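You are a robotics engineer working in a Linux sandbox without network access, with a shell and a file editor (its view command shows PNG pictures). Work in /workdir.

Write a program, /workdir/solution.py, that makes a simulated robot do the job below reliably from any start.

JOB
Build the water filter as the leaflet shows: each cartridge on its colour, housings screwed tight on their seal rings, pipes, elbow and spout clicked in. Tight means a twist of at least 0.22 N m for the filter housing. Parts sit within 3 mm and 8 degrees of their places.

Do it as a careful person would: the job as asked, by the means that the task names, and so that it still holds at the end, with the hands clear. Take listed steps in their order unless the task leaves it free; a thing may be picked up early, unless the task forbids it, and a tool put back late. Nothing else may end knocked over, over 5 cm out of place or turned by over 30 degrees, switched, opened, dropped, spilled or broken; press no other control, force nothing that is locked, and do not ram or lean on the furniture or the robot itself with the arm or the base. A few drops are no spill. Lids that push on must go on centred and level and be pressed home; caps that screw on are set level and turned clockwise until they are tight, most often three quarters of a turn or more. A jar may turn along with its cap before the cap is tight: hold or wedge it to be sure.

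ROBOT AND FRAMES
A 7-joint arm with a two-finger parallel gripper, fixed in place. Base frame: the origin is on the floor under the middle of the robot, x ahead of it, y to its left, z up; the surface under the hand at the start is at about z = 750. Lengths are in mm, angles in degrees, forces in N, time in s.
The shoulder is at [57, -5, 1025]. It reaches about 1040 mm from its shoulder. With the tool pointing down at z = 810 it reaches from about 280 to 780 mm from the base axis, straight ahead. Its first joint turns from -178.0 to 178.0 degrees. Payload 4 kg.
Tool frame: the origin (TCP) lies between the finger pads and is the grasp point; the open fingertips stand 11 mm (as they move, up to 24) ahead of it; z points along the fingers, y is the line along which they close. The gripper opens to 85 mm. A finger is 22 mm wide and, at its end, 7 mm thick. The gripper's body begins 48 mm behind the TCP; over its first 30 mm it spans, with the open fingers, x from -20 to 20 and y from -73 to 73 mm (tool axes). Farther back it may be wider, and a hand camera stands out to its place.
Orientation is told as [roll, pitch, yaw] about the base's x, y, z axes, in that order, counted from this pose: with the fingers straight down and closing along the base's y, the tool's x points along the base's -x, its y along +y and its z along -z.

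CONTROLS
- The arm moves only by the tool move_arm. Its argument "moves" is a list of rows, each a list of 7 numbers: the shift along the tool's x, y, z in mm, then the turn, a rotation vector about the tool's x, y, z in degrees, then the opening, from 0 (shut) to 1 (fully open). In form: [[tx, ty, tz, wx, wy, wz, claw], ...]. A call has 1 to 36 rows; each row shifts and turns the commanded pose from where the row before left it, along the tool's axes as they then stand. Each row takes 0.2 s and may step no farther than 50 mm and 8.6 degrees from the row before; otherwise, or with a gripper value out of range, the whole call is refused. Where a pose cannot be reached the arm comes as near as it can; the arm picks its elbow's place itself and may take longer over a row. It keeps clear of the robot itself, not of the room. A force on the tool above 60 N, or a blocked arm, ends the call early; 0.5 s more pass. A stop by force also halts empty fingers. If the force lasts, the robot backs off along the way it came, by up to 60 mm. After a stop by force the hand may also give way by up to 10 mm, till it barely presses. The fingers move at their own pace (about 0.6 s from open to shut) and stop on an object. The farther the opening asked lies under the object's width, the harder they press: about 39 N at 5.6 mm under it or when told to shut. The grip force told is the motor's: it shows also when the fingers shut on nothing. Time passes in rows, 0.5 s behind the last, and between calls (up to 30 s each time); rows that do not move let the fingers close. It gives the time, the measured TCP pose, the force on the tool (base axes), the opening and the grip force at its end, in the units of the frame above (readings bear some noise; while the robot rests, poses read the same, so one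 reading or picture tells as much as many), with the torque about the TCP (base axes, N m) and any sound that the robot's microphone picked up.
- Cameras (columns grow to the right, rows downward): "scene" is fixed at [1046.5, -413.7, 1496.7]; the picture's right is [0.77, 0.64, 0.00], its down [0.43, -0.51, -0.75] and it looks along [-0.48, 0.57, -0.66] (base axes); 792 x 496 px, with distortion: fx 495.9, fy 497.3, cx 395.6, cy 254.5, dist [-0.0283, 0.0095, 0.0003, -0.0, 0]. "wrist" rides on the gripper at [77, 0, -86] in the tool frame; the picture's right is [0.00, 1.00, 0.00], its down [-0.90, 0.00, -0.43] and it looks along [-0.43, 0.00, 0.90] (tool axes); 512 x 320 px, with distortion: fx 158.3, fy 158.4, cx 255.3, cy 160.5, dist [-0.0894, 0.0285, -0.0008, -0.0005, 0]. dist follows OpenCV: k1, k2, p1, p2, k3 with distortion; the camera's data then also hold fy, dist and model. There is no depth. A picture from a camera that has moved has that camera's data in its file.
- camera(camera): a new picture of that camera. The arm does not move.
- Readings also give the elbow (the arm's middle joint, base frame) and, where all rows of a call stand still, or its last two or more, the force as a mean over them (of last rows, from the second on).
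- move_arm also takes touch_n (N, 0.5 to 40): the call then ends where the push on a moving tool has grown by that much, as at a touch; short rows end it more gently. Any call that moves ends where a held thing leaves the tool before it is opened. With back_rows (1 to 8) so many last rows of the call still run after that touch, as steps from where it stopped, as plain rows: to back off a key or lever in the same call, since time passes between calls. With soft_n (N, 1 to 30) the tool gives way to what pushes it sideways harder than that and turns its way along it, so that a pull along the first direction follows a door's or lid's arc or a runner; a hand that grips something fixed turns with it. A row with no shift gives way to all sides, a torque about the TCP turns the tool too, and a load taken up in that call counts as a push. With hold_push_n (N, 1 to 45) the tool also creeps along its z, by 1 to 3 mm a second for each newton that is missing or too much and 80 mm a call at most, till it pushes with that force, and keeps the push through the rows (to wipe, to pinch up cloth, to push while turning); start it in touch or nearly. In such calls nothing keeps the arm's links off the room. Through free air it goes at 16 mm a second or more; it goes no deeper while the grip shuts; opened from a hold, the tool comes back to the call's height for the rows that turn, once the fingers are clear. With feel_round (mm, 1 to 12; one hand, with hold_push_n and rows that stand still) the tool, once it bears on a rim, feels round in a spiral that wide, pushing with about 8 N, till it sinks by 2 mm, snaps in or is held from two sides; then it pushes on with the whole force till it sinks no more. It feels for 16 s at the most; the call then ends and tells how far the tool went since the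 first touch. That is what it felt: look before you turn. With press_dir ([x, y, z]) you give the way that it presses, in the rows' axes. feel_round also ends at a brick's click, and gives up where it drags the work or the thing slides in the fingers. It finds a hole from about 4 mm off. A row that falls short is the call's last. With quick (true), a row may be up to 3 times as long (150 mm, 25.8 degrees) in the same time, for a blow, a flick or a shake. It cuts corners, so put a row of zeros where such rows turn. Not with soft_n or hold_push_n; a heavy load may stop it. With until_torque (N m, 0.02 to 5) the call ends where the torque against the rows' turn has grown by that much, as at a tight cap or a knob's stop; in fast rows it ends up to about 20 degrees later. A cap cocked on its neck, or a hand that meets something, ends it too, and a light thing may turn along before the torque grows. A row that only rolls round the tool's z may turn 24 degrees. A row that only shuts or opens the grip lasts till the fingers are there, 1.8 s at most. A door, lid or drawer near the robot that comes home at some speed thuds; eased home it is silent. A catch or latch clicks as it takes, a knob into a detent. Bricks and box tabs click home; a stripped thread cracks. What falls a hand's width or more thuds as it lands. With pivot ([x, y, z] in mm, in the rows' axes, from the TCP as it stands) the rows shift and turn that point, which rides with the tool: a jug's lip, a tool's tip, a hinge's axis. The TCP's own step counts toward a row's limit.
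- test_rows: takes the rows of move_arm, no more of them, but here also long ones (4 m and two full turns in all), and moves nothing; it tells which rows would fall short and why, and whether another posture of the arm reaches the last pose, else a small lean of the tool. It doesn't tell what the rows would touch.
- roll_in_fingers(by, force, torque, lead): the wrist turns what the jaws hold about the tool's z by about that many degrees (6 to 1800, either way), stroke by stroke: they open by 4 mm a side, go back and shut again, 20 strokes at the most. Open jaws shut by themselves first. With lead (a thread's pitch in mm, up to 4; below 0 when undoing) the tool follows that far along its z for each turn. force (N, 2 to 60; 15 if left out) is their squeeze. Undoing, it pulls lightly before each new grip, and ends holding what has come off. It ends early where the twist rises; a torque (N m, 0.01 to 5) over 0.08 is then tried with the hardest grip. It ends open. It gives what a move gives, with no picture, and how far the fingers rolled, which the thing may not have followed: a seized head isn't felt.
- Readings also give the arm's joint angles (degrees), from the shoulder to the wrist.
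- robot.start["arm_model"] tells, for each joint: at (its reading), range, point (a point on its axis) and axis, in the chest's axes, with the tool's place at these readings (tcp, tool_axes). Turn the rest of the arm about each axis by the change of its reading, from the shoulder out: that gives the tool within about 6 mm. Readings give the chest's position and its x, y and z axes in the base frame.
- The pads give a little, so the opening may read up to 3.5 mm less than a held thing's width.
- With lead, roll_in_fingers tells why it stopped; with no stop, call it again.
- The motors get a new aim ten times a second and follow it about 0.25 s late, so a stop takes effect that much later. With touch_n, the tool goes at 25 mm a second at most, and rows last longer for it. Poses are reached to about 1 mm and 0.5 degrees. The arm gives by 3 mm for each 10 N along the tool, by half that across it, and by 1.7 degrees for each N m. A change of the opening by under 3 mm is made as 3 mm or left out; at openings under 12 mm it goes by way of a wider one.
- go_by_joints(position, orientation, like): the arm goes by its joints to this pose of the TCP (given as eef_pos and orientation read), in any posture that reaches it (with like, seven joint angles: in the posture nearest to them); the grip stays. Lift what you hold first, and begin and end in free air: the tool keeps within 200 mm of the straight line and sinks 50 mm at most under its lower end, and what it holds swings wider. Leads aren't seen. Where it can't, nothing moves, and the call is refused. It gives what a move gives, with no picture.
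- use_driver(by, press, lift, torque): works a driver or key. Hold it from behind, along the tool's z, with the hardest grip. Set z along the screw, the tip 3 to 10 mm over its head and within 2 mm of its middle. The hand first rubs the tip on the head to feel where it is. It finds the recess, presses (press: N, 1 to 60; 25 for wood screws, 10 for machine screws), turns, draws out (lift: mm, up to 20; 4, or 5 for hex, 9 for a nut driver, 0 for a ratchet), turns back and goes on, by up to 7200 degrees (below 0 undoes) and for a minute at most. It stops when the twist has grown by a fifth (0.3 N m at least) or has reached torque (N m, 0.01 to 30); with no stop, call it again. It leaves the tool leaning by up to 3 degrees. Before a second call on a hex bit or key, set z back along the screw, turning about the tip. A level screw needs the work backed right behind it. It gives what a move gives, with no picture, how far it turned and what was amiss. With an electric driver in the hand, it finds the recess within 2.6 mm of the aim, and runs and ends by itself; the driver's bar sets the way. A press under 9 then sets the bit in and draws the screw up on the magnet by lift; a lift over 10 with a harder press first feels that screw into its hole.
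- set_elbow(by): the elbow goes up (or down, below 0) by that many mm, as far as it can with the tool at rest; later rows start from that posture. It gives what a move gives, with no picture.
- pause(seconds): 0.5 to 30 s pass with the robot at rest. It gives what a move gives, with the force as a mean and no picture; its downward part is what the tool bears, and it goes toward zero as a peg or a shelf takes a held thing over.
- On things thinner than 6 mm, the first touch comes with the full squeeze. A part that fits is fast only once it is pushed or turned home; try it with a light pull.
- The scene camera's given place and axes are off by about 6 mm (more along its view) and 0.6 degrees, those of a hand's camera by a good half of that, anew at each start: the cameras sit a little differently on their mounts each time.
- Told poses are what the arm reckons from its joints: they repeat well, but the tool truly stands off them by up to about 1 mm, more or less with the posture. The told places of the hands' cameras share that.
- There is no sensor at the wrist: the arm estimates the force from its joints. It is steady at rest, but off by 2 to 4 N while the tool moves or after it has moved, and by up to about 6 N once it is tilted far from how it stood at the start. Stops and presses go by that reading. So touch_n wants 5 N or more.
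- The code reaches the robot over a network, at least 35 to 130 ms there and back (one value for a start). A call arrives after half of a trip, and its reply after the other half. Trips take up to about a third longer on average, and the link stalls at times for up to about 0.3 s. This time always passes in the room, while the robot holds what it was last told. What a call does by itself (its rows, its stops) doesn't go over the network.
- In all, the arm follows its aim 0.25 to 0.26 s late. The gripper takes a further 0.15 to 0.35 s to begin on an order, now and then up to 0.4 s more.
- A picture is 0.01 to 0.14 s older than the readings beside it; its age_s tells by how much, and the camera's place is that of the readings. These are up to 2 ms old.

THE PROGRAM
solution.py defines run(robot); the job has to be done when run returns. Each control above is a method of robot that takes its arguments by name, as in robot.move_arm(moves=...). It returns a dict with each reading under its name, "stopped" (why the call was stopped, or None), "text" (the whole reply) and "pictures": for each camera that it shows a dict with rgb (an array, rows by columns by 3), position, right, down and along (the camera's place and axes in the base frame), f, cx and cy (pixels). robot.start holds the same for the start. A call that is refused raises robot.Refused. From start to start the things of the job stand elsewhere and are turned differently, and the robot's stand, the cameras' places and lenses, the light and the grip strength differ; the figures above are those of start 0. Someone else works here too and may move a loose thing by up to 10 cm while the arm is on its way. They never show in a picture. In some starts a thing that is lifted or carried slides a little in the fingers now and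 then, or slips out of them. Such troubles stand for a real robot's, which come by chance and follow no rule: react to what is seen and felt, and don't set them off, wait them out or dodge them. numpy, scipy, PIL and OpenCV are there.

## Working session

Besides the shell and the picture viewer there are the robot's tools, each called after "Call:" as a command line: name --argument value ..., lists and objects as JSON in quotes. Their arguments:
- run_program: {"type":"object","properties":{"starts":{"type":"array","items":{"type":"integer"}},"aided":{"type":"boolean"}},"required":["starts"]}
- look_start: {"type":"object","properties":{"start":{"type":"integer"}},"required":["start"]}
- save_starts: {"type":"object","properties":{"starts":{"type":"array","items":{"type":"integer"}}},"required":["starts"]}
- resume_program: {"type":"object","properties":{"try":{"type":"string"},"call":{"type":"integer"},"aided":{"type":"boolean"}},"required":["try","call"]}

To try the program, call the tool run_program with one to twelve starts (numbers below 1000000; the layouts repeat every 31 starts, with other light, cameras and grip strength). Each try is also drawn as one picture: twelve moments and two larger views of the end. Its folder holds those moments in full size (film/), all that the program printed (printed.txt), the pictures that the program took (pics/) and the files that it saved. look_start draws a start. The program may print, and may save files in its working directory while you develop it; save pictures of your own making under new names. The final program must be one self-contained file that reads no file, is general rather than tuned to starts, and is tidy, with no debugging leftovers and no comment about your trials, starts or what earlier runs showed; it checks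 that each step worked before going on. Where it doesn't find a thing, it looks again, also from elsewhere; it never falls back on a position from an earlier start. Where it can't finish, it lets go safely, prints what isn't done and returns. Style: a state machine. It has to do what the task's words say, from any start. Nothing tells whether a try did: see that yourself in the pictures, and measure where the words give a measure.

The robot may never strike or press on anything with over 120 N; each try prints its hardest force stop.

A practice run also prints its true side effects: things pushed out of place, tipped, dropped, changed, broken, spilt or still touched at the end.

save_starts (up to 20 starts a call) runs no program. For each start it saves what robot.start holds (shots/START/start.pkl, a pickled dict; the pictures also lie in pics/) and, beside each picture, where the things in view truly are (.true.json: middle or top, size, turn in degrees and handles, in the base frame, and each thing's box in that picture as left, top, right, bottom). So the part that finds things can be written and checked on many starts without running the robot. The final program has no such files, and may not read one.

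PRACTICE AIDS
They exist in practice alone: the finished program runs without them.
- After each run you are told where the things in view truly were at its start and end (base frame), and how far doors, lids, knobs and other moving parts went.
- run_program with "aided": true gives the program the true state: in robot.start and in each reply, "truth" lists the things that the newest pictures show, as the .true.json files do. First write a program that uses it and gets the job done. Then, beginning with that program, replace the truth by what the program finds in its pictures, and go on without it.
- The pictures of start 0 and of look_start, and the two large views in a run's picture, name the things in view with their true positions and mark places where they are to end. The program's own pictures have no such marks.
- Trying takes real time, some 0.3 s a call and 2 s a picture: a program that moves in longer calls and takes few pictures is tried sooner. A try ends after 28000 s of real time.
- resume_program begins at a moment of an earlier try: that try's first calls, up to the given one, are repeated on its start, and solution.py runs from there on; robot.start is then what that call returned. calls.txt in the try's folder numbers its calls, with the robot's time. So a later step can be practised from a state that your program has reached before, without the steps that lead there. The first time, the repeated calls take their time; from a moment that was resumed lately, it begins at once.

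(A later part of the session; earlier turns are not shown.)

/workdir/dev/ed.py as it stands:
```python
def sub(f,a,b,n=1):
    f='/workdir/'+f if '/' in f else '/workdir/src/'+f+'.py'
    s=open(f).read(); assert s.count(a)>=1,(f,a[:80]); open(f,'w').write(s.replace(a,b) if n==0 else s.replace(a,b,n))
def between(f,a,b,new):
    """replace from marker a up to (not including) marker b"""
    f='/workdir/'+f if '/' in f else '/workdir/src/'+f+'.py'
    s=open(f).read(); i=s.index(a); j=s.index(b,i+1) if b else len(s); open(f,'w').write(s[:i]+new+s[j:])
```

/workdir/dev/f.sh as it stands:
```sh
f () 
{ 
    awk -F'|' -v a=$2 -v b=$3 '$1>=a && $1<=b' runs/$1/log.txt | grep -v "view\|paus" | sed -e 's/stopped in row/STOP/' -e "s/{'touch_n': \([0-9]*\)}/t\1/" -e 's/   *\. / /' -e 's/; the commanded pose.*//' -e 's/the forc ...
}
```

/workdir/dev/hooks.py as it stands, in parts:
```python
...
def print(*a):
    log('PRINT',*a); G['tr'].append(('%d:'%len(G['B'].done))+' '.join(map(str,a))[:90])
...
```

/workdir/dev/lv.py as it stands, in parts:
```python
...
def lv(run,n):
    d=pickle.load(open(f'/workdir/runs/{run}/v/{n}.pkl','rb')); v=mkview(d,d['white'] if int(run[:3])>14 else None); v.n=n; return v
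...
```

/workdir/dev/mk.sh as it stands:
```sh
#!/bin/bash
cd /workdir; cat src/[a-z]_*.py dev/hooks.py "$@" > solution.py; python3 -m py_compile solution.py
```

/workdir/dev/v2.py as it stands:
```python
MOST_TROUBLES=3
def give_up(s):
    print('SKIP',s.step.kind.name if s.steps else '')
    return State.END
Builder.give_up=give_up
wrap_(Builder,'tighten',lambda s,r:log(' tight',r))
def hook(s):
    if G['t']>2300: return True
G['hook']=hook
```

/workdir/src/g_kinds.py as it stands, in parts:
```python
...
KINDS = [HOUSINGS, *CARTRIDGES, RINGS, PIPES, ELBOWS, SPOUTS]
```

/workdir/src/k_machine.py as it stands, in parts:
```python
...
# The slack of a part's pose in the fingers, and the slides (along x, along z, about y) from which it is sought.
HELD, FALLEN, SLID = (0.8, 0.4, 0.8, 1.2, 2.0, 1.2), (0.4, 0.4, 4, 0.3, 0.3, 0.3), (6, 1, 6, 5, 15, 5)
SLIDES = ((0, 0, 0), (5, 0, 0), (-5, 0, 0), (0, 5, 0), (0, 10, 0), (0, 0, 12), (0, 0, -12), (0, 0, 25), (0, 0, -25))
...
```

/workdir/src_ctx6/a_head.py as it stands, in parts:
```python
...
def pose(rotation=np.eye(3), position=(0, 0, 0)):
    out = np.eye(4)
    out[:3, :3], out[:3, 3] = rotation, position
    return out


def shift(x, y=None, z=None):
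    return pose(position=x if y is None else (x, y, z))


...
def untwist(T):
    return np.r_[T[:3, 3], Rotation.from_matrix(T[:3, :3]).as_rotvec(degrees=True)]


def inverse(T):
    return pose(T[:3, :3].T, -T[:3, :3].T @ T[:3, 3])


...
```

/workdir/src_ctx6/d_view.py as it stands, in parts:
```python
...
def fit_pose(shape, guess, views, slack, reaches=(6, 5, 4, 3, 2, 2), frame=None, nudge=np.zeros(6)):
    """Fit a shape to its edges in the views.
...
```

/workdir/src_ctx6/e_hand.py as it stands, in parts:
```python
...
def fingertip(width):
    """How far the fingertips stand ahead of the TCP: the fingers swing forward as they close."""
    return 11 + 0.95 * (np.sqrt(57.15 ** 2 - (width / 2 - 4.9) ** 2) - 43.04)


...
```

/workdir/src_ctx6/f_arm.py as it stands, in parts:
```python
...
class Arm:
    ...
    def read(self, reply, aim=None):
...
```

```bash
cd /workdir && grep -n "inhand\| plan \|view\|SEAT\|PRINT" runs/016_start36/log.txt | awk '/view/{v=$3; next} {print v, $0}' | cut -c1-130 | sed -n 1,40p; cat dev/t7.py | head -40
```

```text
36 127:110|160  plan pipe seat yaw 0 cost 0.0 w56 gc0.0 lean 0>0 r 643>538
38 144:122|176  inhand 0.89/120   [0.9 0.3 -0.0 -0.1 0.2 0.4]
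38 148:125|184 SEAT 0 pipe real 215
39 151:127|185  inhand 0.89/121   [-0.4 0.1 0.4 0.2 0.3 0.0]
40 156:130|187  inhand 0.79/120 loose 0.79  [-0.4 0.1 0.4 0.2 0.3 0.0]
44 193:156|215  plan pipe park cost 8.9 w56 gc1.1 lean 5>0 r 319>624
46 210:168|240  inhand 0.86/129   [-0.6 0.5 -1.2 -0.2 0.9 -0.1]
47 217:173|253  inhand 0.86/128   [0.4 -0.0 -0.7 0.1 0.8 -0.3]
49 237:189|272  plan pipe seat yaw -180 cost 3.9 w56 gc1.1 lean 59>30 r 622>568
51 254:201|294  inhand 0.85/151   [1.7 -0.1 0.4 -0.8 -2.5 -4.3]
51 258:204|305 SEAT 1 pipe real 356
52 261:206|306  inhand 0.90/147   [0.0 -0.2 -0.5 -1.1 2.3 -1.4]
53 266:209|308  inhand 0.87/145   [0.4 -0.2 -0.7 -1.0 0.5 -1.3]
54 281:222|327  inhand 0.83/145   [0.1 -0.1 -0.8 -1.2 0.9 -1.5]
55 296:235|347  inhand 0.81/146   [-0.5 -0.3 -1.1 -0.4 0.4 -2.3]
56 311:248|366  inhand 0.80/148   [-0.5 -0.3 -1.4 -0.4 1.0 -2.5]
57 325:260|384  inhand 0.78/148 loose 0.88  [-0.5 -0.3 -1.4 -0.4 1.0 -2.5]
58 339:272|403  inhand 0.78/148 loose 0.85  [-0.5 -0.3 -1.4 -0.4 1.0 -2.5]
59 353:284|421  inhand 0.79/146 loose 0.86  [-0.5 -0.3 -1.4 -0.4 1.0 -2.5]
59 365:294|439 PRINT SEAT: the pipe does not go into its seat
60 374:300|454  inhand 0.76/146 loose 0.85  [-1.2 -0.3 -1.3 -0.8 0.2 -2.5]
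72 429:347|510  plan pipe park cost 8.9 w56 gc1.4 lean 15>3 r 622>624
74 446:359|540  inhand 0.86/130   [-0.5 0.3 -1.2 0.5 2.1 -0.7]
75 453:364|550  inhand 0.88/129   [0.2 0.1 -0.3 -0.4 -0.2 -0.2]
77 473:380|569  plan pipe seat yaw -180 cost 4.0 w56 gc1.1 lean 59>30 r 623>569
79 490:392|591  inhand 0.83/153   [2.4 0.4 0.3 -0.3 -2.0 -0.3]
79 494:395|602 SEAT 1 pipe real 774
80 497:397|603  inhand 0.83/151   [0.1 0.2 -0.6 0.3 0.0 1.5]
81 502:400|605  inhand 0.82/149   [0.2 0.1 -0.9 0.5 0.5 1.6]
85 539:428|644  plan elbow park cost 10.4 w15 gc1.4 lean 0>0 r 707>616
87 556:440|663  inhand 0.83/29   [0.2 0.3 -0.1 -0.0 -1.7 -0.0]
88 563:445|674  inhand 0.93/30   [0.2 0.2 0.0 0.1 0.5 0.3]
90 585:463|695  plan elbow seat yaw 0 cost 4.4 w36 gc1.4 lean 59>30 r 624>553
92 602:475|718  inhand 0.84/88   [0.6 0.3 0.2 -0.8 0.5 -0.6]
92 604:476|720 PRINT CARRY: the elbow slipped out of the fingers
104 652:516|771  plan elbow park cost 9.4 w36 gc1.4 lean 0>0 r 617>624
106 669:528|799  inhand 1.00/60   [-0.6 0.3 -0.5 0.2 -1.2 -0.2]
106 672:530|802 PRINT CARRY: the elbow slipped out of the fingers
118 729:569|859  plan elbow seat yaw 29 cost 6.9 w36 gc1.4 lean 41>44 r 727>513
120 747:582|880  inhand 0.80/83 loose 0.80  [-0.2 0.3 -0.1 0.3 1.7 -0.8]
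# benchmark of in-hand / base / seat fits on logged views
exec(open('/workdir/dev/lv.py').read().split("if __name__")[0])
ALIKE=float(sys.argv[1]); rng=np.random.default_rng(0)
H={};Bs=[];Bn=[]
for run in ('015_start34','015_start37','015_start53','014_start0','014_start6','014_start16','014_start22'):
    grip0=None
    for n in range(1,400):
        try: d=pickle.load(open(f'/workdir/runs/{run}/v/{n}.pkl','rb'))
        except: break
        if 'load' not in d: grip0=None; continue
        v=lv(run,n); k=KINDS[d['load'][0]]; pads=v.tool@shift(0,0,fingertip(v.width)-6)
        first=grip0 is None
        if first:
            f=max((fit_pose(k.shape,v.tool@d['load'][1],[v],s,frame=pads,nudge=np.array([0,0,z,0,0,0.])) for s,z in ((HELD,0),(SLID,0),(SLID,12))),key=lambda f:f.support-0.01*np.abs(f.pose-v.tool@d['load'][1]).max()); grip0=inverse(v.tool)@f.pose
        g=v.tool@grip0
        f=fit_pose(k.shape,g,[v],HELD,(4,3,2,2),pads)
        w=fit_pose(k.shape,raised(g,12),[v],HELD,(4,3,2,2),pads)
        dev=np.linalg.norm(f.pose[:2,3]-g[:2,3])
        H.setdefault((k.name[:6],d['state'][:4]),[]).append((f.support,w.support,dev))
        if d['state']=='seat':
            sc=Scene(); sc.base=d['base']; sc.things=[Thing(KINDS[kk],T) for kk,T in d['things']]; sc.things[d['part']].pose=g
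            f=sc.refit_base([v]); Bs.append((f.support,f.sought))
            sc.base=shift(rng.uniform(20,80)*heading(rng.uniform(0,360)))@sc.base; f=sc.refit_base([v]); Bn.append((f.support,f.sought))
for k,a in sorted(H.items()):
    a=np.array(a); print(k,len(a),'sup min/med %.2f %.2f'%(a[:,0].min(),np.median(a[:,0])),'wrong med/max %.2f %.2f'%(np.median(a[:,1]),a[:,1].max()),'dev med/max %.1f %.1f'%(np.median(a[:,2]),a[:,2].max()))
Bs,Bn=np.array(Bs),np.array(Bn); print('base',np.percentile(Bs[:,0],[0,5,25,50]),'sought',np.percentile(Bs[:,1],[0,5,25,50]),'wrong',np.percentile(Bn[:,0],[50,75,95,100]))
```

```bash
cd /workdir && cat > /tmp/t.py <<'EOF'
exec(open('/workdir/dev/lv.py').read().split("if __name__")[0])
run='016_start36'
for n in (51,52,53,54,55,57,59,79,80,81):
    v=lv(run,n); d=v.d; k=KINDS[d['load'][0]]; pads=v.tool@shift(0,0,fingertip(v.width)-6); P=inverse(v.tool)@pads
    if n in(51,79): g0=d['load'][1]
    o=''
    for sl,re in ((HELD,(4,3,2,2)),((0.8,0.4,0.8,1.5,2.5,4),(4,3,2,2)),((1.5,0.6,1.5,3,4,6),(5,4,3,2,2,2))):
        f=fit_pose(k.shape,v.tool@d['load'][1],[v],sl,re,pads)
        o+=' | %.2f '%f.support+str(np.round(untwist(inverse(P)@inverse(v.tool)@f.pose@inverse(g0)@P),1))+' foot'+str(np.round((f.pose[:3,3]-(v.tool@g0)[:3,3]),1))
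    print(n,o)
EOF
python3 /tmp/t.py; sed -n 255,285p runs/016_start36/log.txt | cut -c1-140
```

```text
51  | 0.87 [ 1.7 -0.1  0.4 -0.9 -2.7 -4.4] foot[ 0.8 -0.   0.2] | 0.89 [ 1.8 -0.4  0.3 -1.8 -3.2 -5.8] foot[ 0.7 -0.1  0.2] | 0.93 [ 2.4 -0.5 -0.1 -2.4 -4.5 -6.2] foot[ 0.4 -0.2  0.5]
52  | 0.91 [ 1.7 -0.3 -0.3 -2.  -0.3 -5.6] foot[ 1.3  0.9 -0.5] | 0.86 [ 1.6 -0.3 -0.1 -2.8 -0.3 -6.4] foot[ 1.3  0.6 -0.6] | 0.86 [ 1.6 -0.5 -0.3 -3.3  0.3 -7. ] foot[ 1.6  0.8 -0.5]
53  | 0.87 [ 2.  -0.4 -0.3 -1.9 -2.1 -5.6] foot[ 0.9  0.7 -0.4] | 0.87 [ 1.9 -0.5 -0.3 -2.4 -2.  -6.3] foot[ 0.9  0.6 -0.4] | 0.86 [ 2.  -0.6 -0.4 -3.3 -2.4 -7.1] foot[ 1.   0.5 -0.3]
54  | 0.85 [ 1.7 -0.3 -0.4 -2.1 -1.6 -5.8] foot[ 1.   0.5 -0.2] | 0.84 [ 1.7 -0.3 -0.5 -2.6 -1.5 -6.2] foot[ 1.1  0.5 -0.2] | 0.86 [ 2.1 -0.5 -0.8 -3.1 -2.  -6.6] foot[1.5 0.7 0. ]
55  | 0.81 [ 1.2 -0.5 -0.7 -1.2 -2.1 -6.6] foot[0.2 0.7 0.4] | 0.81 [ 1.1 -0.6 -0.7 -2.  -2.4 -7.4] foot[0.2 0.5 0.4] | 0.80 [ 1.3 -0.7 -0.9 -2.5 -2.4 -7.9] foot[0.4 0.6 0.5]
57  | 0.78 [ 0.5 -0.5 -1.3 -1.2 -0.1 -6.6] foot[0.5 0.9 0.9] | 0.83 [ 0.5 -0.7 -1.7 -2.2  1.4 -8. ] foot[1.2 1.4 1. ] | 0.87 [ 0.9 -0.8 -2.3 -2.9  2.8 -8.8] foot[2.1 2.1 1.2]
59  | 0.80 [ 0.1 -0.5 -0.9 -1.8 -1.8 -6.7] foot[-0.2  0.1  1. ] | 0.78 [ 0.2 -0.7 -1.2 -2.8 -0.9 -8.2] foot[0.2 0.3 1.1] | 0.85 [ 0.3 -1.1 -1.8 -4.4  0.9 -9.9] foot[1.2 1.  1.3]
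79  | 0.83 [ 2.5  0.4  0.3 -0.2 -1.9 -0.2] foot[ 1.2 -0.5  1.3] | 0.84 [ 2.4  0.4  0.3 -0.4 -2.1 -0.4] foot[ 1.2 -0.5  1.2] | 0.86 [ 2.9  0.4 -0.1 -0.3 -2.9 -0.4] foot[ 0.9 -0.4  1.5]
80  | 0.83 [ 2.5  0.7 -0.2 -0.  -2.   1.3] foot[ 1.6  0.6 -0.7] | 0.85 [ 2.6  0.8 -0.2  0.8 -2.5  2.2] foot[ 1.4  0.6 -0.7] | 0.83 [ 2.9  0.8 -0.6  1.5 -2.9  3. ] foot[ 1.5  1.  -0.5]
81  | 0.82 [ 2.6  0.5 -0.6  0.2 -1.6  1.3] foot[ 1.8  1.1 -0.6] | 0.84 [ 2.6  0.6 -0.6  0.9 -1.7  2.2] foot[ 1.6  1.1 -0.5] | 0.89 [ 3.2  0.7 -1.1  1.4 -2.2  2.7] foot[ 1.9  1.6 -0.3]
202|296    . move 6  p [48.7 621.7 922.3] F [-0.1 0.2 -0.3] Mz -0.14 w 55.2   
203|301    . move 23  p [491.1 286.0 935.7] F [-0.8 1.4 0.3] Mz 0.26 w 55.2   
204|305    . move 6 {'touch_n': 15} p [490.7 285.2 857.2] F [-0.4 0.8 -1.2] Mz 0.19 w 55.2   
204|305 SEAT 1 pipe real 356
205|306    . paus 0  p [490.7 285.2 857.0] F [-0.5 0.8 -1.1] Mz 0.20 w 55.2   
206|306   view 52
206|306  inhand 0.90/147   [0.0 -0.2 -0.5 -1.1 2.3 -1.4]
206|306  base 0.90/199 [-0.07, 0.81, 0.14, -0.14, -0.01, -0.05]
207|307    . move 3 {'touch_n': 9} p [492.1 285.1 849.0] F [-0.4 1.4 0.1] Mz 0.07 w 55.2   
208|308    . paus 0  p [492.2 285.2 849.3] F [-0.2 1.2 -0.1] Mz 0.05 w 55.2   
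209|308   view 53
209|308  inhand 0.87/145   [0.4 -0.2 -0.7 -1.0 0.5 -1.3]
209|308  base 0.87/188 [0.26, -0.13, 0.06, -0.13, 0.01, 0.01]
210|309    . move 2 {'touch_n': 9} p [492.4 283.9 844.3] F [0.6 1.2 0.2] Mz 0.02 w 55.2   
211|310    . paus 0  p [492.3 283.8 844.1] F [0.7 1.2 0.2] Mz 0.02 w 55.2   
212|312    . move 3  p [492.1 283.7 841.1] F [0.1 0.9 1.0] Mz 0.04 w 55.2   
213|313    . move 3  p [492.3 284.1 839.2] F [-0.7 1.0 3.3] Mz 0.00 w 55.2   
214|314    . move 3  p [492.1 284.2 839.0] F [-0.3 0.6 7.9] Mz -0.01 w 55.2   
215|315    . move 3  p [492.1 284.3 838.9] F [-1.3 0.0 13.1] Mz -0.03 w 55.2   
216|319    . move 16  p [492.1 283.8 838.4] F [-2.0 1.2 11.6] Mz -0.10 w 55.2   
217|323    . move 16  p [492.5 284.7 838.4] F [0.0 1.6 11.6] Mz -0.38 w 55.2   
218|324    . move 4  p [492.6 285.1 839.1] F [3.2 2.7 3.5] Mz -0.19 w 55.2   
219|325    . move 3  p [492.7 285.2 839.3] F [2.4 2.7 1.4] Mz -0.13 w 55.2   
220|326    . move 3  p [491.5 285.8 850.1] F [-0.7 0.8 0.2] Mz 0.12 w 55.2   
221|327    . paus 0  p [491.5 285.7 849.8] F [-0.7 0.7 0.2] Mz 0.11 w 55.2   
222|327   view 54
222|327  inhand 0.83/145   [0.1 -0.1 -0.8 -1.2 0.9 -1.5]
222|327  base 0.87/189 [-0.16, -0.31, 0.12, -0.04, 0.02, 0.04]
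223|329    . move 2 {'touch_n': 9} p [490.5 282.9 844.1] F [0.7 0.2 0.1] Mz 0.13 w 55.2   
224|330    . paus 0  p [490.4 283.0 844.0] F [0.5 0.2 0.1] Mz 0.14 w 55.2   
225|331    . move 3  p [490.4 282.8 841.0] F [-0.8 0.5 -0.0] Mz 0.23 w 55.2   
```

```bash
cd /workdir && cat > /tmp/e1.py <<'EOF'
exec(open('/workdir/dev/ed.py').read())
sub('k_machine',"(0.8, 0.4, 0.8, 1.2, 2.0, 1.2)","(0.8, 0.4, 0.8, 1.5, 2.2, 3.0)")
sub('dev/v2.py',"MOST_TROUBLES=3","MOST_TROUBLES=4")
sub('dev/v2.py',"2300","3000")
EOF
python3 /tmp/e1.py; dev/mk.sh dev/v2.py
```

```text
(no output)
```

Call:
run_program --starts '[115,109,98,119]'

```text
start 115: the program ran to its end; ended at 1529 s after 973 calls; force stops 0; side effects: none; picture: runs/017_start115/film.png
truly, at the start (base frame, mm): filter base middle [639.0, 370.0, 781.0], turned -45.0 degrees; seal ring middle [467.0, 332.0, 766.0], turned -45.0 degrees; sediment cartridge middle [438.0, 581.0, 805.0], turned -86.0 degrees; seal ring middle [534.0, 265.0, 766.0], turned -45.0 degrees; carbon cartridge middle [407.0, 512.0, 805.0], turned -176.0 degrees; seal ring middle [601.0, 198.0, 766.0], turned -45.0 degrees; mineral cartridge middle [267.0, 480.0, 805.0], turned 169.0 degrees; filter housing middle [839.0, 202.0, 818.0], turned -163.0 degrees; filter housing middle [700.0, 51.0, 818.0], turned -9.0 degrees; filter housing middle [747.0, 151.0, 818.0], turned -118.0 degrees; link pipe middle [547.0, 551.0, 773.0], turned 70.0 degrees; link pipe middle [456.0, 463.0, 773.0], turned 89.0 degrees; inlet elbow middle [296.0, 376.0, 758.0], turned -57.0 degrees; filter spout middle [924.0, 241.0, 767.0], turned -141.0 degrees
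truly, at the end (base frame, mm): filter base middle [636.0, 367.0, 781.0], turned -45.0 degrees; seal ring middle [651.0, 383.0, 793.0], turned -128.0 degrees; sediment cartridge middle [592.0, 442.0, 841.0], turned -101.0 degrees; seal ring middle [591.0, 444.0, 793.0], turned -23.0 degrees; carbon cartridge middle [652.0, 382.0, 841.0], turned 156.0 degrees; seal ring middle [710.0, 321.0, 793.0], turned -136.0 degrees; mineral cartridge middle [711.0, 321.0, 841.0], turned 135.0 degrees; filter housing middle [711.0, 322.0, 859.0], turned -154.0 degrees; filter housing middle [592.0, 443.0, 859.0], turned 26.0 degrees; filter housing middle [651.0, 382.0, 859.0], turned -106.0 degrees; link pipe middle [636.0, 307.0, 811.0], turned 135.0 degrees; link pipe middle [576.0, 368.0, 811.0], turned 135.0 degrees; inlet elbow middle [506.0, 439.0, 811.0], turned -44.0 degrees; filter spout middle [682.0, 228.0, 865.0], turned -48.0 degrees; filter kit tray middle [595.0, 327.0, 770.0], turned -45.0 degrees; filter leaflet middle [769.0, 572.0, 883.0], turned -47.0 degrees
done 13 t=1529 real=1725 11:SCREW: a move ended early: out of reach | 13:The water filter is built.

start 109: the program ran to its end; ended at 753 s after 533 calls; force stops 0; side effects: none; picture: runs/017_start109/film.png
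truly, at the start (base frame, mm): filter base middle [639.0, 299.0, 781.0], turned -45.0 degrees; seal ring middle [467.0, 262.0, 766.0], turned -45.0 degrees; sediment cartridge middle [445.0, 344.0, 805.0], turned 47.0 degrees; seal ring middle [534.0, 194.0, 766.0], turned -45.0 degrees; carbon cartridge middle [406.0, 485.0, 805.0], turned 131.0 degrees; seal ring middle [601.0, 127.0, 766.0], turned -45.0 degrees; mineral cartridge middle [359.0, 323.0, 805.0], turned 130.0 degrees; filter housing middle [796.0, 132.0, 818.0], turned 165.0 degrees; filter housing middle [735.0, -54.0, 818.0], turned 30.0 degrees; filter housing middle [709.0, 66.0, 818.0], turned -112.0 degrees; link pipe middle [571.0, 588.0, 768.0], turned 3.0 degrees; link pipe middle [264.0, 350.0, 771.0], turned 41.0 degrees; inlet elbow middle [364.0, 569.0, 765.0], turned 93.0 degrees; filter spout middle [899.0, 76.0, 763.0], turned -102.0 degrees; filter kit tray middle [596.0, 257.0, 770.0], turned -45.0 degrees
truly, at the end (base frame, mm): filter base middle [638.0, 298.0, 781.0], turned -45.0 degrees; seal ring middle [654.0, 315.0, 793.0], turned -66.0 degrees; sediment cartridge middle [445.0, 343.0, 805.0], turned 47.0 degrees; seal ring middle [594.0, 375.0, 793.0], turned -67.0 degrees; carbon cartridge middle [406.0, 485.0, 805.0], turned 131.0 degrees; seal ring middle [713.0, 253.0, 803.0], turned -25.0 degrees; mineral cartridge middle [358.0, 323.0, 805.0], turned 130.0 degrees; filter housing middle [796.0, 131.0, 818.0], turned 165.0 degrees; filter housing middle [734.0, -55.0, 818.0], turned 30.0 degrees; filter housing middle [708.0, 66.0, 818.0], turned -112.0 degrees; link pipe middle [638.0, 239.0, 811.0], turned -45.0 degrees; link pipe middle [578.0, 299.0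, 811.0], turned -45.0 degrees; inlet elbow middle [508.0, 370.0, 812.0], turned -47.0 degrees; filter spout middle [899.0, 76.0, 763.0], turned -102.0 degrees; filter kit tray middle [596.0, 256.0, 770.0], turned -45.0 degrees; filter leaflet middle [820.0, 450.0, 883.0], turned -45.0 degrees
done 5 t=752 real=769 5:PRESS: the seal ring has been tried too often | 5:SKIP seal ring

start 98: the program ran to its end; ended at 2003 s after 1305 calls; force stops 0; side effects: filter cartridge1 on the floor; filter housing3 is still touched; picture: runs/017_start98/film.png
truly, at the start (base frame, mm): filter base middle [482.0, 334.0, 781.0], turned -45.0 degrees; seal ring middle [310.0, 297.0, 766.0], turned -45.0 degrees; sediment cartridge middle [260.0, 400.0, 805.0], turned -43.0 degrees; seal ring middle [377.0, 230.0, 766.0], turned -45.0 degrees; carbon cartridge middle [212.0, 554.0, 805.0], turned 153.0 degrees; seal ring middle [444.0, 163.0, 766.0], turned -45.0 degrees; mineral cartridge middle [169.0, 456.0, 805.0], turned -131.0 degrees; filter housing middle [712.0, 192.0, 818.0], turned 130.0 degrees; filter housing middle [587.0, 45.0, 818.0], turned 159.0 degrees; filter housing middle [509.0, 99.0, 818.0], turned 128.0 degrees; link pipe middle [362.0, 532.0, 775.0], turned -45.0 degrees; link pipe middle [186.0, 272.0, 758.0], turned 112.0 degrees; inlet elbow middle [304.0, 632.0, 765.0], turned -41.0 degrees; filter spout middle [740.0, 133.0, 828.0], turned -45.0 degrees; filter kit tray middle [439.0, 292.0, 770.0], turned -45.0 degrees
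truly, at the end (base frame, mm): filter base middle [435.0, 487.0, 794.0], turned -51.0 degrees; seal ring middle [507.0, 436.0, 804.0], turned -69.0 degrees; seal ring middle [454.0, 501.0, 802.0], turned -48.0 degrees; carbon cartridge middle [459.0, 507.0, 849.0], turned 107.0 degrees; seal ring middle [399.0, 568.0, 801.0], turned -14.0 degrees; mineral cartridge middle [526.0, 457.0, 852.0], turned 169.0 degrees; filter housing middle [713.0, 191.0, 818.0], turned 130.0 degrees; filter housing middle [450.0, 264.0, 783.0], turned 34.0 degrees; filter housing middle [406.0, 502.0, 966.0], turned 160.0 degrees; link pipe middle [380.0, 497.0, 830.0], turned -51.0 degrees; link pipe middle [434.0, 431.0, 831.0], turned 129.0 degrees; inlet elbow middle [317.0, 575.0, 828.0], turned -52.0 degrees; filter spout middle [741.0, 133.0, 828.0], turned -45.0 degrees; filter leaflet middle [606.0, 544.0, 883.0], turned -50.0 degrees; filter kit tray middle [440.0, 292.0, 770.0], turned -45.0 degrees
done 9 t=2003 real=2120 2:SEAT: a move ended early: out of reach | 2:LOCATE: a spout is no longer where it was | 9:SEAT: the housing does not go into its seat | 9:RECOVER: the housing slipped out of the fingers | 9:SEAT: a move ended early: stopped in row 3: the force on the tool changed by as much as wa | 9:CARRY: the housing slipped out of the fingers | 9:SEAT: a move ended early: out of reach | 9:SKIP housing

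start 119: the program ran to its end; ended at 1668 s after 1164 calls; force stops 0; side effects: none; picture: runs/017_start119/film.png
truly, at the start (base frame, mm): filter base middle [462.0, 334.0, 781.0], turned -45.0 degrees; seal ring middle [290.0, 297.0, 766.0], turned -45.0 degrees; sediment cartridge middle [193.0, 445.0, 805.0], turned 27.0 degrees; seal ring middle [357.0, 230.0, 766.0], turned -45.0 degrees; carbon cartridge middle [256.0, 465.0, 805.0], turned 140.0 degrees; seal ring middle [424.0, 163.0, 766.0], turned -45.0 degrees; mineral cartridge middle [211.0, 530.0, 805.0], turned 63.0 degrees; filter housing middle [660.0, 169.0, 818.0], turned 43.0 degrees; filter housing middle [581.0, 25.0, 818.0], turned -129.0 degrees; filter housing middle [535.0, 117.0, 818.0], turned -77.0 degrees; link pipe middle [320.0, 520.0, 773.0], turned 162.0 degrees; link pipe middle [115.0, 515.0, 765.0], turned 116.0 degrees; inlet elbow middle [132.0, 406.0, 763.0], turned -165.0 degrees; filter spout middle [754.0, 89.0, 769.0], turned 125.0 degrees; filter kit tray middle [419.0, 292.0, 770.0], turned -45.0 degrees; filter leaflet middle [666.0, 500.0, 883.0], turned -42.0 degrees
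truly, at the end (base frame, mm): filter base middle [463.0, 335.0, 781.0], turned -45.0 degrees; seal ring middle [539.0, 291.0, 793.0], turned 32.0 degrees; sediment cartridge middle [419.0, 410.0, 841.0], turned -4.0 degrees; seal ring middle [418.0, 411.0, 793.0], turned -50.0 degrees; carbon cartridge middle [480.0, 351.0, 841.0], turned 112.0 degrees; seal ring middle [478.0, 352.0, 793.0], turned -46.0 degrees; mineral cartridge middle [540.0, 291.0, 841.0], turned 5.0 degrees; filter housing middle [479.0, 351.0, 859.0], turned 58.0 degrees; filter housing middle [419.0, 411.0, 859.0], turned -94.0 degrees; filter housing middle [539.0, 291.0, 859.0], turned -73.0 degrees; link pipe middle [404.0, 336.0, 811.0], turned 135.0 degrees; link pipe middle [464.0, 276.0, 812.0], turned -45.0 degrees; inlet elbow middle [333.0, 407.0, 811.0], turned -48.0 degrees; filter spout middle [549.0, 200.0, 870.0], turned 49.0 degrees; filter kit tray middle [420.0, 292.0, 770.0], turned -45.0 degrees; filter leaflet middle [666.0, 500.0, 883.0], turned -42.0 degrees
done 12 t=1667 real=1741 4:SEAT: the seal ring slipped out of the fingers | 5:PICK: the seal ring slipped out of the fingers | 5:SEAT: the seal ring slipped out of the fingers | 12:PICK: the fingers closed to 0 mm, not on the spout | 12:PRESS: a move ended early: stopped in row 3: the force on the tool changed by as much as w | 12:CHECK: the spout is not in its seat | 12:CHECK: the spout is not in its seat | 12:CHECK: the spout is not in its seat | 12:SKIP spout
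```

```bash
cd /workdir; grep -v "   \. \|view" runs/017_start109/log.txt | awk '/NEXT_STEP 5/{p=1} p' | cut -c1-130 | head -70
```

```text
349|503 NEXT_STEP 5 seal ring real 484
349|503 LOCATE 5 seal ring real 485
356|511  measure housing 0.00/0 moved [-0.0 0.0 0.1] at [795.0 131.0 818.2] up [-0.0, 0.0, 1.0]
356|511  measure seal ring 1.00/200 moved [-0.3 0.6 0.1] at [600.1 126.6 766.3] up [-0.0, 0.0, 1.0]
356|511 PLAN 5 seal ring real 492
356|511  plan seal ring seat yaw -165 cost 2.0 w6 gc0.0 lean 0>0 r 602>740
356|511 PICK 5 seal ring real 493
361|521  measure seal ring 0.99/337 moved [0.0 -0.2 0.1] at [600.1 126.4 766.3] up [0.0, 0.0, 1.0]
361|521  near 0.98/139 [-0.1 -0.2 0.1]
366|527 CARRY 5 seal ring real 505
368|528  inhand 0.96/102   [-0.2 -0.7 0.0 -1.0 -0.9 0.9]
371|535 SEAT 5 seal ring real 515
373|536  inhand 0.95/104   [0.1 -0.2 -0.1 -0.3 0.1 -0.4]
373|536  base 0.86/40 [0.18, -0.16, -0.22, -0.05, 0.01, -0.24]
376|539  inhand 0.98/103   [0.1 -0.2 -0.0 -0.4 0.2 -0.4]
376|539  base 0.94/39 [0.0, -0.28, -0.17, -0.06, 0.0, -0.07]
384|548 CHECK 5 seal ring real 536
390|553  base 0.88/72 [-0.33, 0.38, 0.16, -0.07, -0.01, 0.31]
390|553  atseat 0.94/184 [0.4 0.0 10.8 18.8 -1.4 0.0]
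390|553 PRESS 5 seal ring real 540
407|578 CHECK 5 seal ring real 582
413|585  base 0.92/69 [0.1, 0.16, 0.08, 0.01, -0.01, -0.06]
413|585  atseat 0.93/190 [-0.6 -0.2 9.3 18.1 -3.9 -0.0]
413|585 PRESS 5 seal ring real 587
432|612 CHECK 5 seal ring real 622
438|619  base 0.95/57 [-0.53, -0.54, 0.05, -0.01, -0.05, 0.1]
438|619  atseat 0.95/181 [-0.5 0.1 8.4 17.3 -4.5 -0.1]
438|619 PRESS 5 seal ring real 627
457|646 CHECK 5 seal ring real 657
463|653  base 0.85/73 [1.16, 0.59, 0.15, -0.02, -0.04, -0.2]
463|653  atseat 0.91/211 [0.0 -0.1 10.2 17.3 -7.6 -0.1]
463|653 PRESS 5 seal ring real 663
478|676 CHECK 5 seal ring real 689
484|683  base 0.82/56 [-0.77, -0.25, -0.04, -0.02, -0.05, -0.04]
484|683  atseat 0.90/186 [-0.9 -0.1 7.7 16.4 -4.6 -0.1]
484|683 PRESS 5 seal ring real 693
503|712 CHECK 5 seal ring real 726
509|718  base 0.75/60 [-0.06, -0.38, 0.23, -0.0, -0.02, 0.05]
509|718  atseat 0.93/188 [-0.7 -0.2 8.5 17.9 -5.3 -0.1]
509|718 PRESS 5 seal ring real 731
527|746 CHECK 5 seal ring real 763
533|752  base 0.74/61 [0.01, -0.09, 0.08, -0.0, -0.02, 0.01]
533|752  atseat 0.93/184 [-0.9 -0.1 7.6 18.0 -4.1 -0.1]
533|752 PRESS 5 seal ring real 769
533|752 PRINT PRESS: the seal ring has been tried too often
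533|752 PRINT SKIP seal ring
```

```bash
cd /workdir && . dev/f.sh; f 017_start109 376 460 110; grep -h "atseat" runs/017_start{115,109,98,119}/log.txt | wc -l; for r in 115 109 98 119; do grep -v "   \. \|view" runs/017_start$r/log.txt | awk '/^[0-9|]+ (CHECK|PRESS) [0-9]+ seal/{print $2,$3; p=1; next} /atseat/&&p{print "   ",$0; p=0}' | tr '\n' ' '; echo; done | cut -c1-700
```

```text
376  inhand 0.98/103   [0.1 -0.2 -0.0 -0.4 0.2 -0.4]
376  base 0.94/39 [0.0, -0.28, -0.17, -0.06, 0.0, -0.07]
377 move 2 t9 p [691.3 264.3 837.6] F [0.2 -0.3 -1.2] Mz 0.14 w 6.8   
379 move 3  p [691.2 264.5 834.2] F [0.6 0.8 -0.6] Mz 0.13 w 6.8   
380 move 3  p [691.5 264.6 832.9] F [0.5 0.3 1.2] Mz 0.23 w 6.8   
381 move 3  p [691.5 264.6 832.8] F [-1.1 -0.3 5.2] Mz 0.21 w 6.8   
382 move 3  p [691.6 264.6 832.9] F [0.4 0.3 1.7] Mz 0.22 w 6.8   
383 move 1  p [691.2 264.6 830.3] F [0.2 0.6 0.8] Mz 0.11 w 26.8   
384 move 4  p [692.5 264.7 874.7] F [0.4 2.0 -2.0] Mz 0.14 w 26.8   
384 CHECK 5 seal ring real 536
387 move 2  p [692.6 264.9 924.2] F [0.1 1.2 -1.0] Mz -0.01 w 26.8   
388 move 5  p [700.9 154.5 935.1] F [0.5 1.0 -1.0] Mz -0.09 w 26.8   
390  base 0.88/72 [-0.33, 0.38, 0.16, -0.07, -0.01, 0.31]
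390  atseat 0.94/184 [0.4 0.0 10.8 18.8 -1.4 0.0]
390 PRESS 5 seal ring real 540
391 move 1  p [701.0 154.7 935.1] F [0.7 1.0 -0.7] Mz 0.02 w 56.8   
392 move 11  p [714.4 254.6 921.3] F [-1.2 -0.1 -0.7] Mz 0.15 w 56.8   
393 move 3 t15 p [714.4 254.6 881.9] F [-0.6 2.3 -0.4] Mz 0.33 w 56.8   
394 move 4 t9 p [720.0 249.6 837.7] F [0.0 0.6 -0.9] Mz 0.10 w 56.8   
395 move 1  p [720.0 249.6 837.7] F [-0.0 0.6 -0.9] Mz 0.10 w 50.8   
397 move 6 t7 p [719.7 252.4 820.8] F [1.1 2.8 3.8] Mz 0.18 w 50.5   
398 move 3  p [718.4 250.3 814.7] F [-0.2 0.5 -0.9] Mz 0.18 w 58.0 STOP 3: the held thing left the tool
399 move 3  p [718.8 250.6 815.1] F [-0.8 2.7 -0.1] Mz 0.24 w 56.5   
400 move 3  p [719.1 250.6 814.6] F [-2.5 3.2 2.3] Mz 0.23 w 56.5   
401 move 3  p [719.1 250.6 813.5] F [-2.8 3.2 5.1] Mz 0.36 w 56.5   
402 move 3  p [719.1 250.6 813.2] F [-4.2 2.6 8.6] Mz 0.37 w 56.5   
403 move 4  p [719.1 250.7 813.2] F [-0.6 3.1 3.6] Mz 0.39 w 56.5   
404 move 3  p [719.1 250.7 813.2] F [-0.6 2.3 1.7] Mz 0.40 w 56.5   
405 move 1  p [717.8 251.8 812.8] F [-0.6 0.7 1.5] Mz 0.15 w 57.5   
406 move 1  p [717.5 250.7 816.4] F [-1.7 0.9 -1.1] Mz 0.00 w 57.5   
407 move 3  p [711.9 255.1 860.7] F [0.2 0.4 -0.3] Mz 0.14 w 56.5   
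407 CHECK 5 seal ring real 582
410 move 2  p [711.7 254.8 922.0] F [-0.1 1.7 -1.9] Mz -0.01 w 56.5   
411 move 11  p [701.4 156.0 935.1] F [0.5 1.0 0.5] Mz -0.01 w 56.5   
413  base 0.92/69 [0.1, 0.16, 0.08, 0.01, -0.01, -0.06]
413  atseat 0.93/190 [-0.6 -0.2 9.3 18.1 -3.9 -0.0]
413 PRESS 5 seal ring real 587
414 move 1  p [701.3 155.6 934.9] F [-0.0 0.5 -0.8] Mz 0.08 w 56.5   
415 move 14  p [711.8 253.5 920.7] F [0.1 -0.4 -1.5] Mz 0.26 w 56.5   
416 move 3 t15 p [713.3 254.4 881.1] F [0.5 0.2 -1.2] Mz 0.04 w 56.5   
417 move 4 t9 p [717.7 247.8 837.8] F [0.1 1.0 0.5] Mz 0.13 w 56.5   
418 move 1  p [718.3 246.7 837.9] F [-0.5 0.5 -0.6] Mz 0.06 w 50.5   
420 move 6 t7 p [719.4 249.1 830.0] F [1.7 2.9 -1.7] Mz -0.10 w 50.5 STOP 5: touch
421 move 3  p [719.1 249.1 828.5] F [3.2 4.1 -0.3] Mz -0.06 w 50.8   
422 move 3  p [719.4 248.8 827.2] F [0.8 3.1 0.8] Mz 0.08 w 50.8   
423 move 3  p [719.6 248.6 823.8] F [3.0 2.4 2.1] Mz 0.14 w 50.8   
424 move 3  p [719.4 248.8 820.7] F [2.4 1.4 1.3] Mz 0.12 w 50.8   
425 move 3  p [719.4 248.6 819.6] F [2.2 1.1 3.3] Mz 0.08 w 50.8   
426 move 3  p [719.6 248.5 819.1] F [0.4 -0.2 6.1] Mz 0.10 w 50.8   
427 move 3  p [719.5 248.3 818.4] F [-1.6 -0.2 10.1] Mz 0.09 w 51.5   
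428 move 4  p [719.3 248.2 818.6] F [2.4 0.7 4.7] Mz 0.09 w 51.2   
429 move 3  p [719.4 248.3 818.9] F [1.9 1.3 2.5] Mz 0.08 w 50.8   
430 move 1  p [719.3 248.4 819.3] F [0.7 0.4 -1.0] Mz 0.06 w 56.5   
431 move 1  p [719.4 247.6 820.9] F [0.1 0.6 -1.7] Mz 0.11 w 56.5   
432 move 3  p [713.3 253.1 864.6] F [0.8 0.9 -1.1] Mz 0.00 w 56.5   
432 CHECK 5 seal ring real 622
435 move 2  p [712.1 251.3 921.7] F [-0.6 0.1 -1.4] Mz 0.10 w 56.5   
436 move 14  p [702.1 155.8 935.4] F [-0.1 0.7 -1.6] Mz 0.04 w 56.5   
438  base 0.95/57 [-0.53, -0.54, 0.05, -0.01, -0.05, 0.1]
438  atseat 0.95/181 [-0.5 0.1 8.4 17.3 -4.5 -0.1]
438 PRESS 5 seal ring real 627
439 move 1  p [702.2 155.5 935.0] F [0.3 1.1 -1.6] Mz 0.06 w 56.5   
440 move 13  p [707.1 264.6 922.8] F [-1.1 0.0 -1.0] Mz 0.24 w 56.5   
441 move 3 t15 p [706.6 265.0 880.6] F [-0.2 0.5 -0.6] Mz 0.01 w 56.5   
442 move 4 t9 p [714.4 251.7 839.0] F [0.2 0.1 -1.0] Mz 0.13 w 56.5   
443 move 1  p [714.4 251.9 839.1] F [0.2 0.1 -1.2] Mz 0.13 w 50.5   
445 move 6 t7 p [715.3 253.0 834.0] F [0.7 2.4 0.2] Mz 0.14 w 50.8 STOP 4: touch
446 move 3  p [715.3 252.9 833.4] F [2.3 2.5 2.3] Mz 0.26 w 51.2   
447 move 3  p [716.1 253.1 830.0] F [3.1 2.1 1.0] Mz 0.23 w 51.2   
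448 move 3  p [716.2 253.2 828.5] F [4.2 3.3 2.4] Mz 0.09 w 51.2   
449 move 3  p [716.4 253.5 823.5] F [1.6 1.9 2.0] Mz 0.13 w 51.2   
450 move 3  p [716.1 253.4 821.0] F [2.2 2.5 2.1] Mz 0.13 w 51.2   
451 move 3  p [716.2 253.5 820.4] F [0.8 2.8 5.0] Mz 0.11 w 51.2   
452 move 3  p [716.3 253.5 819.9] F [-0.8 1.1 8.8] Mz 0.14 w 51.2   
453 move 4  p [716.3 253.5 820.1] F [1.3 1.9 3.8] Mz 0.13 w 50.8   
454 move 3  p [716.2 253.5 820.4] F [2.1 2.0 1.4] Mz 0.14 w 50.8   
455 move 1  p [715.6 253.4 819.5] F [0.2 0.9 0.3] Mz 0.10 w 56.8   
456 move 1  p [715.7 253.4 824.8] F [-0.3 -0.4 -1.4] Mz 0.06 w 56.8   
457 move 4  p [707.1 266.2 867.6] F [-0.4 0.1 -0.5] Mz 0.04 w 56.8   
457 CHECK 5 seal ring real 657
460 move 2  p [707.6 266.3 921.8] F [0.1 -0.1 -1.1] Mz -0.07 w 56.8   
96
CHECK 3     267|419  atseat 0.95/121 [-0.7 0.4 0.9 -0.5 -1.6 -0.0] CHECK 4     309|478  atseat 0.93/111 [-1.3 -0.1 -0.1 0.2 2.1 0.0] CHECK 5     351|536  atseat 0.93/118 [-1.3 -0.7 -0.7 0.7 2.7 0.0] 
CHECK 3     307|449  atseat 0.93/130 [-0.5 1.0 1.0 -1.0 0.5 0.0] CHECK 4     349|503  atseat 0.94/124 [-0.7 0.6 0.5 -1.0 0.1 0.0] CHECK 5     390|553  atseat 0.94/184 [0.4 0.0 10.8 18.8 -1.4 0.0] PRESS 5 CHECK 5     413|585  atseat 0.93/190 [-0.6 -0.2 9.3 18.1 -3.9 -0.0] PRESS 5 CHECK 5     438|619  atseat 0.95/181 [-0.5 0.1 8.4 17.3 -4.5 -0.1] PRESS 5 CHECK 5     463|653  atseat 0.91/211 [0.0 -0.1 10.2 17.3 -7.6 -0.1] PRESS 5 CHECK 5     484|683  atseat 0.90/186 [-0.9 -0.1 7.7 16.4 -4.6 -0.1] PRESS 5 CHECK 5     509|718  atseat 0.93/188 [-0.7 -0.2 8.5 17.9 -5.3 -0.1] PRESS 5 CHECK 5     533|752  atseat 0.93/184 [-0.9 -0.1 7.6 18.0 -4.1 -0.1] PRESS 5 
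CHECK 3     632|1044  atseat 0.96/111 [-0.1 0.1 1.4 -0.6 -0.8 -0.0] CHECK 4     673|1098  atseat 0.98/109 [0.3 -0.4 1.4 1.9 0.1 -0.0] CHECK 5     715|1153  atseat 0.97/111 [0.5 -0.1 0.8 1.1 0.4 0.0] 
CHECK 3     335|509  atseat 0.94/106 [0.0 0.2 1.4 -0.9 -1.7 -0.0] CHECK 4     409|603  atseat 0.96/97 [-0.8 0.0 0.9 -0.4 -0.9 -0.0] CHECK 5     562|803  atseat 0.94/108 [-0.1 -0.1 1.3 0.4 0.1 0.0] 
```

```bash
cd /workdir && grep -n "view\|atseat\|CHECK 5" runs/017_start109/log.txt | awk '/CHECK 5/{p=1} p' | head -9 | cut -c1-60; cat dev/lv.py | head -30; ls runs/017_start109/film
```

```text
522:384|548 CHECK 5 seal ring real 536
524:386|549   view 72
528:390|553   view 73
530:390|553  atseat 0.94/184 [0.4 0.0 10.8 18.8 -1.4 0.0]
549:407|578 CHECK 5 seal ring real 582
551:409|580   view 74
555:413|585   view 75
557:413|585  atseat 0.93/190 [-0.6 -0.2 9.3 18.1 -3.9 -0.0]
578:432|612 CHECK 5 seal ring real 622
exec(open('/workdir/dev/lib.py').read())
def lv(run,n):
    d=pickle.load(open(f'/workdir/runs/{run}/v/{n}.pkl','rb')); v=mkview(d,d['white'] if int(run[:3])>14 else None); v.n=n; return v
def lscene(run,name):
    d=pickle.load(open(f'/workdir/runs/{run}/v/{name}.pkl','rb')); sc=Scene(); sc.base,sc.tray,sc.leaflet,sc.ground=d['base'],d['tray'],d['leaflet'],d['ground']
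    sc.things=[Thing(KINDS[k],T,m) for k,T,m in d['things']]; kin=Kinematics.__new__(Kinematics); kin.__dict__=d['kin']; return sc,kin,(sc.things[d['part']] if d['part'] is not None else None),d
if __name__=='__main__' and len(sys.argv)>2 and sys.argv[1].isdigit():
    # lv.py cols run:n[:half[:x,y,z]] ...   crop round the step's part with its believed pose
    ims=[]
    for a in sys.argv[2:]:
        r,n,*k=a.split(':'); v=lv(r,n); d=v.d
        if k and k[0]=='f': im=cv2.convertScaleAbs(v.rgb[:,:,::-1],alpha=1.3)
        else:
            if 'load' in d: sh,T=KINDS[d['load'][0]].shape,v.tool@d['load'][1]
            else: kk,T=d['things'][d['part'] or 0]; sh=KINDS[kk].shape
            c=apply(T,sh.middle) if len(k)<2 else np.array(k[1].split(','),float)
            im=overlay(v,[(sh,T)] if len(k)<2 else [],c,float(k[0]) if k else sh.reach*1.6,n=330,gain=1.2)
        cv2.putText(im,a[4:],(5,15),0,0.45,(0,0,255),1); ims.append(im)
    cv2.imwrite('/workdir/dev/z.png',mont(ims,int(sys.argv[1])))
00_0s.png
01_21s.png
02_60s.png
03_113s.png
04_143s.png
05_180s.png
06_252s.png
07_316s.png
08_392s.png
09_487s.png
10_668s.png
11_753s.png
```

```bash
cd /workdir && python3 dev/lv.py 4 017_start109:71:50 017_start109:72:45:713,253,803 017_start109:73:45:713,253,803 017_start109:74:45:713,253,803 017_start109:75:45:713,253,803 017_start109:76:45:713,253,803 017_start109:77:45:713,253,803 017_start109:84:45:713,253,803
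```

```text
(no output)
```

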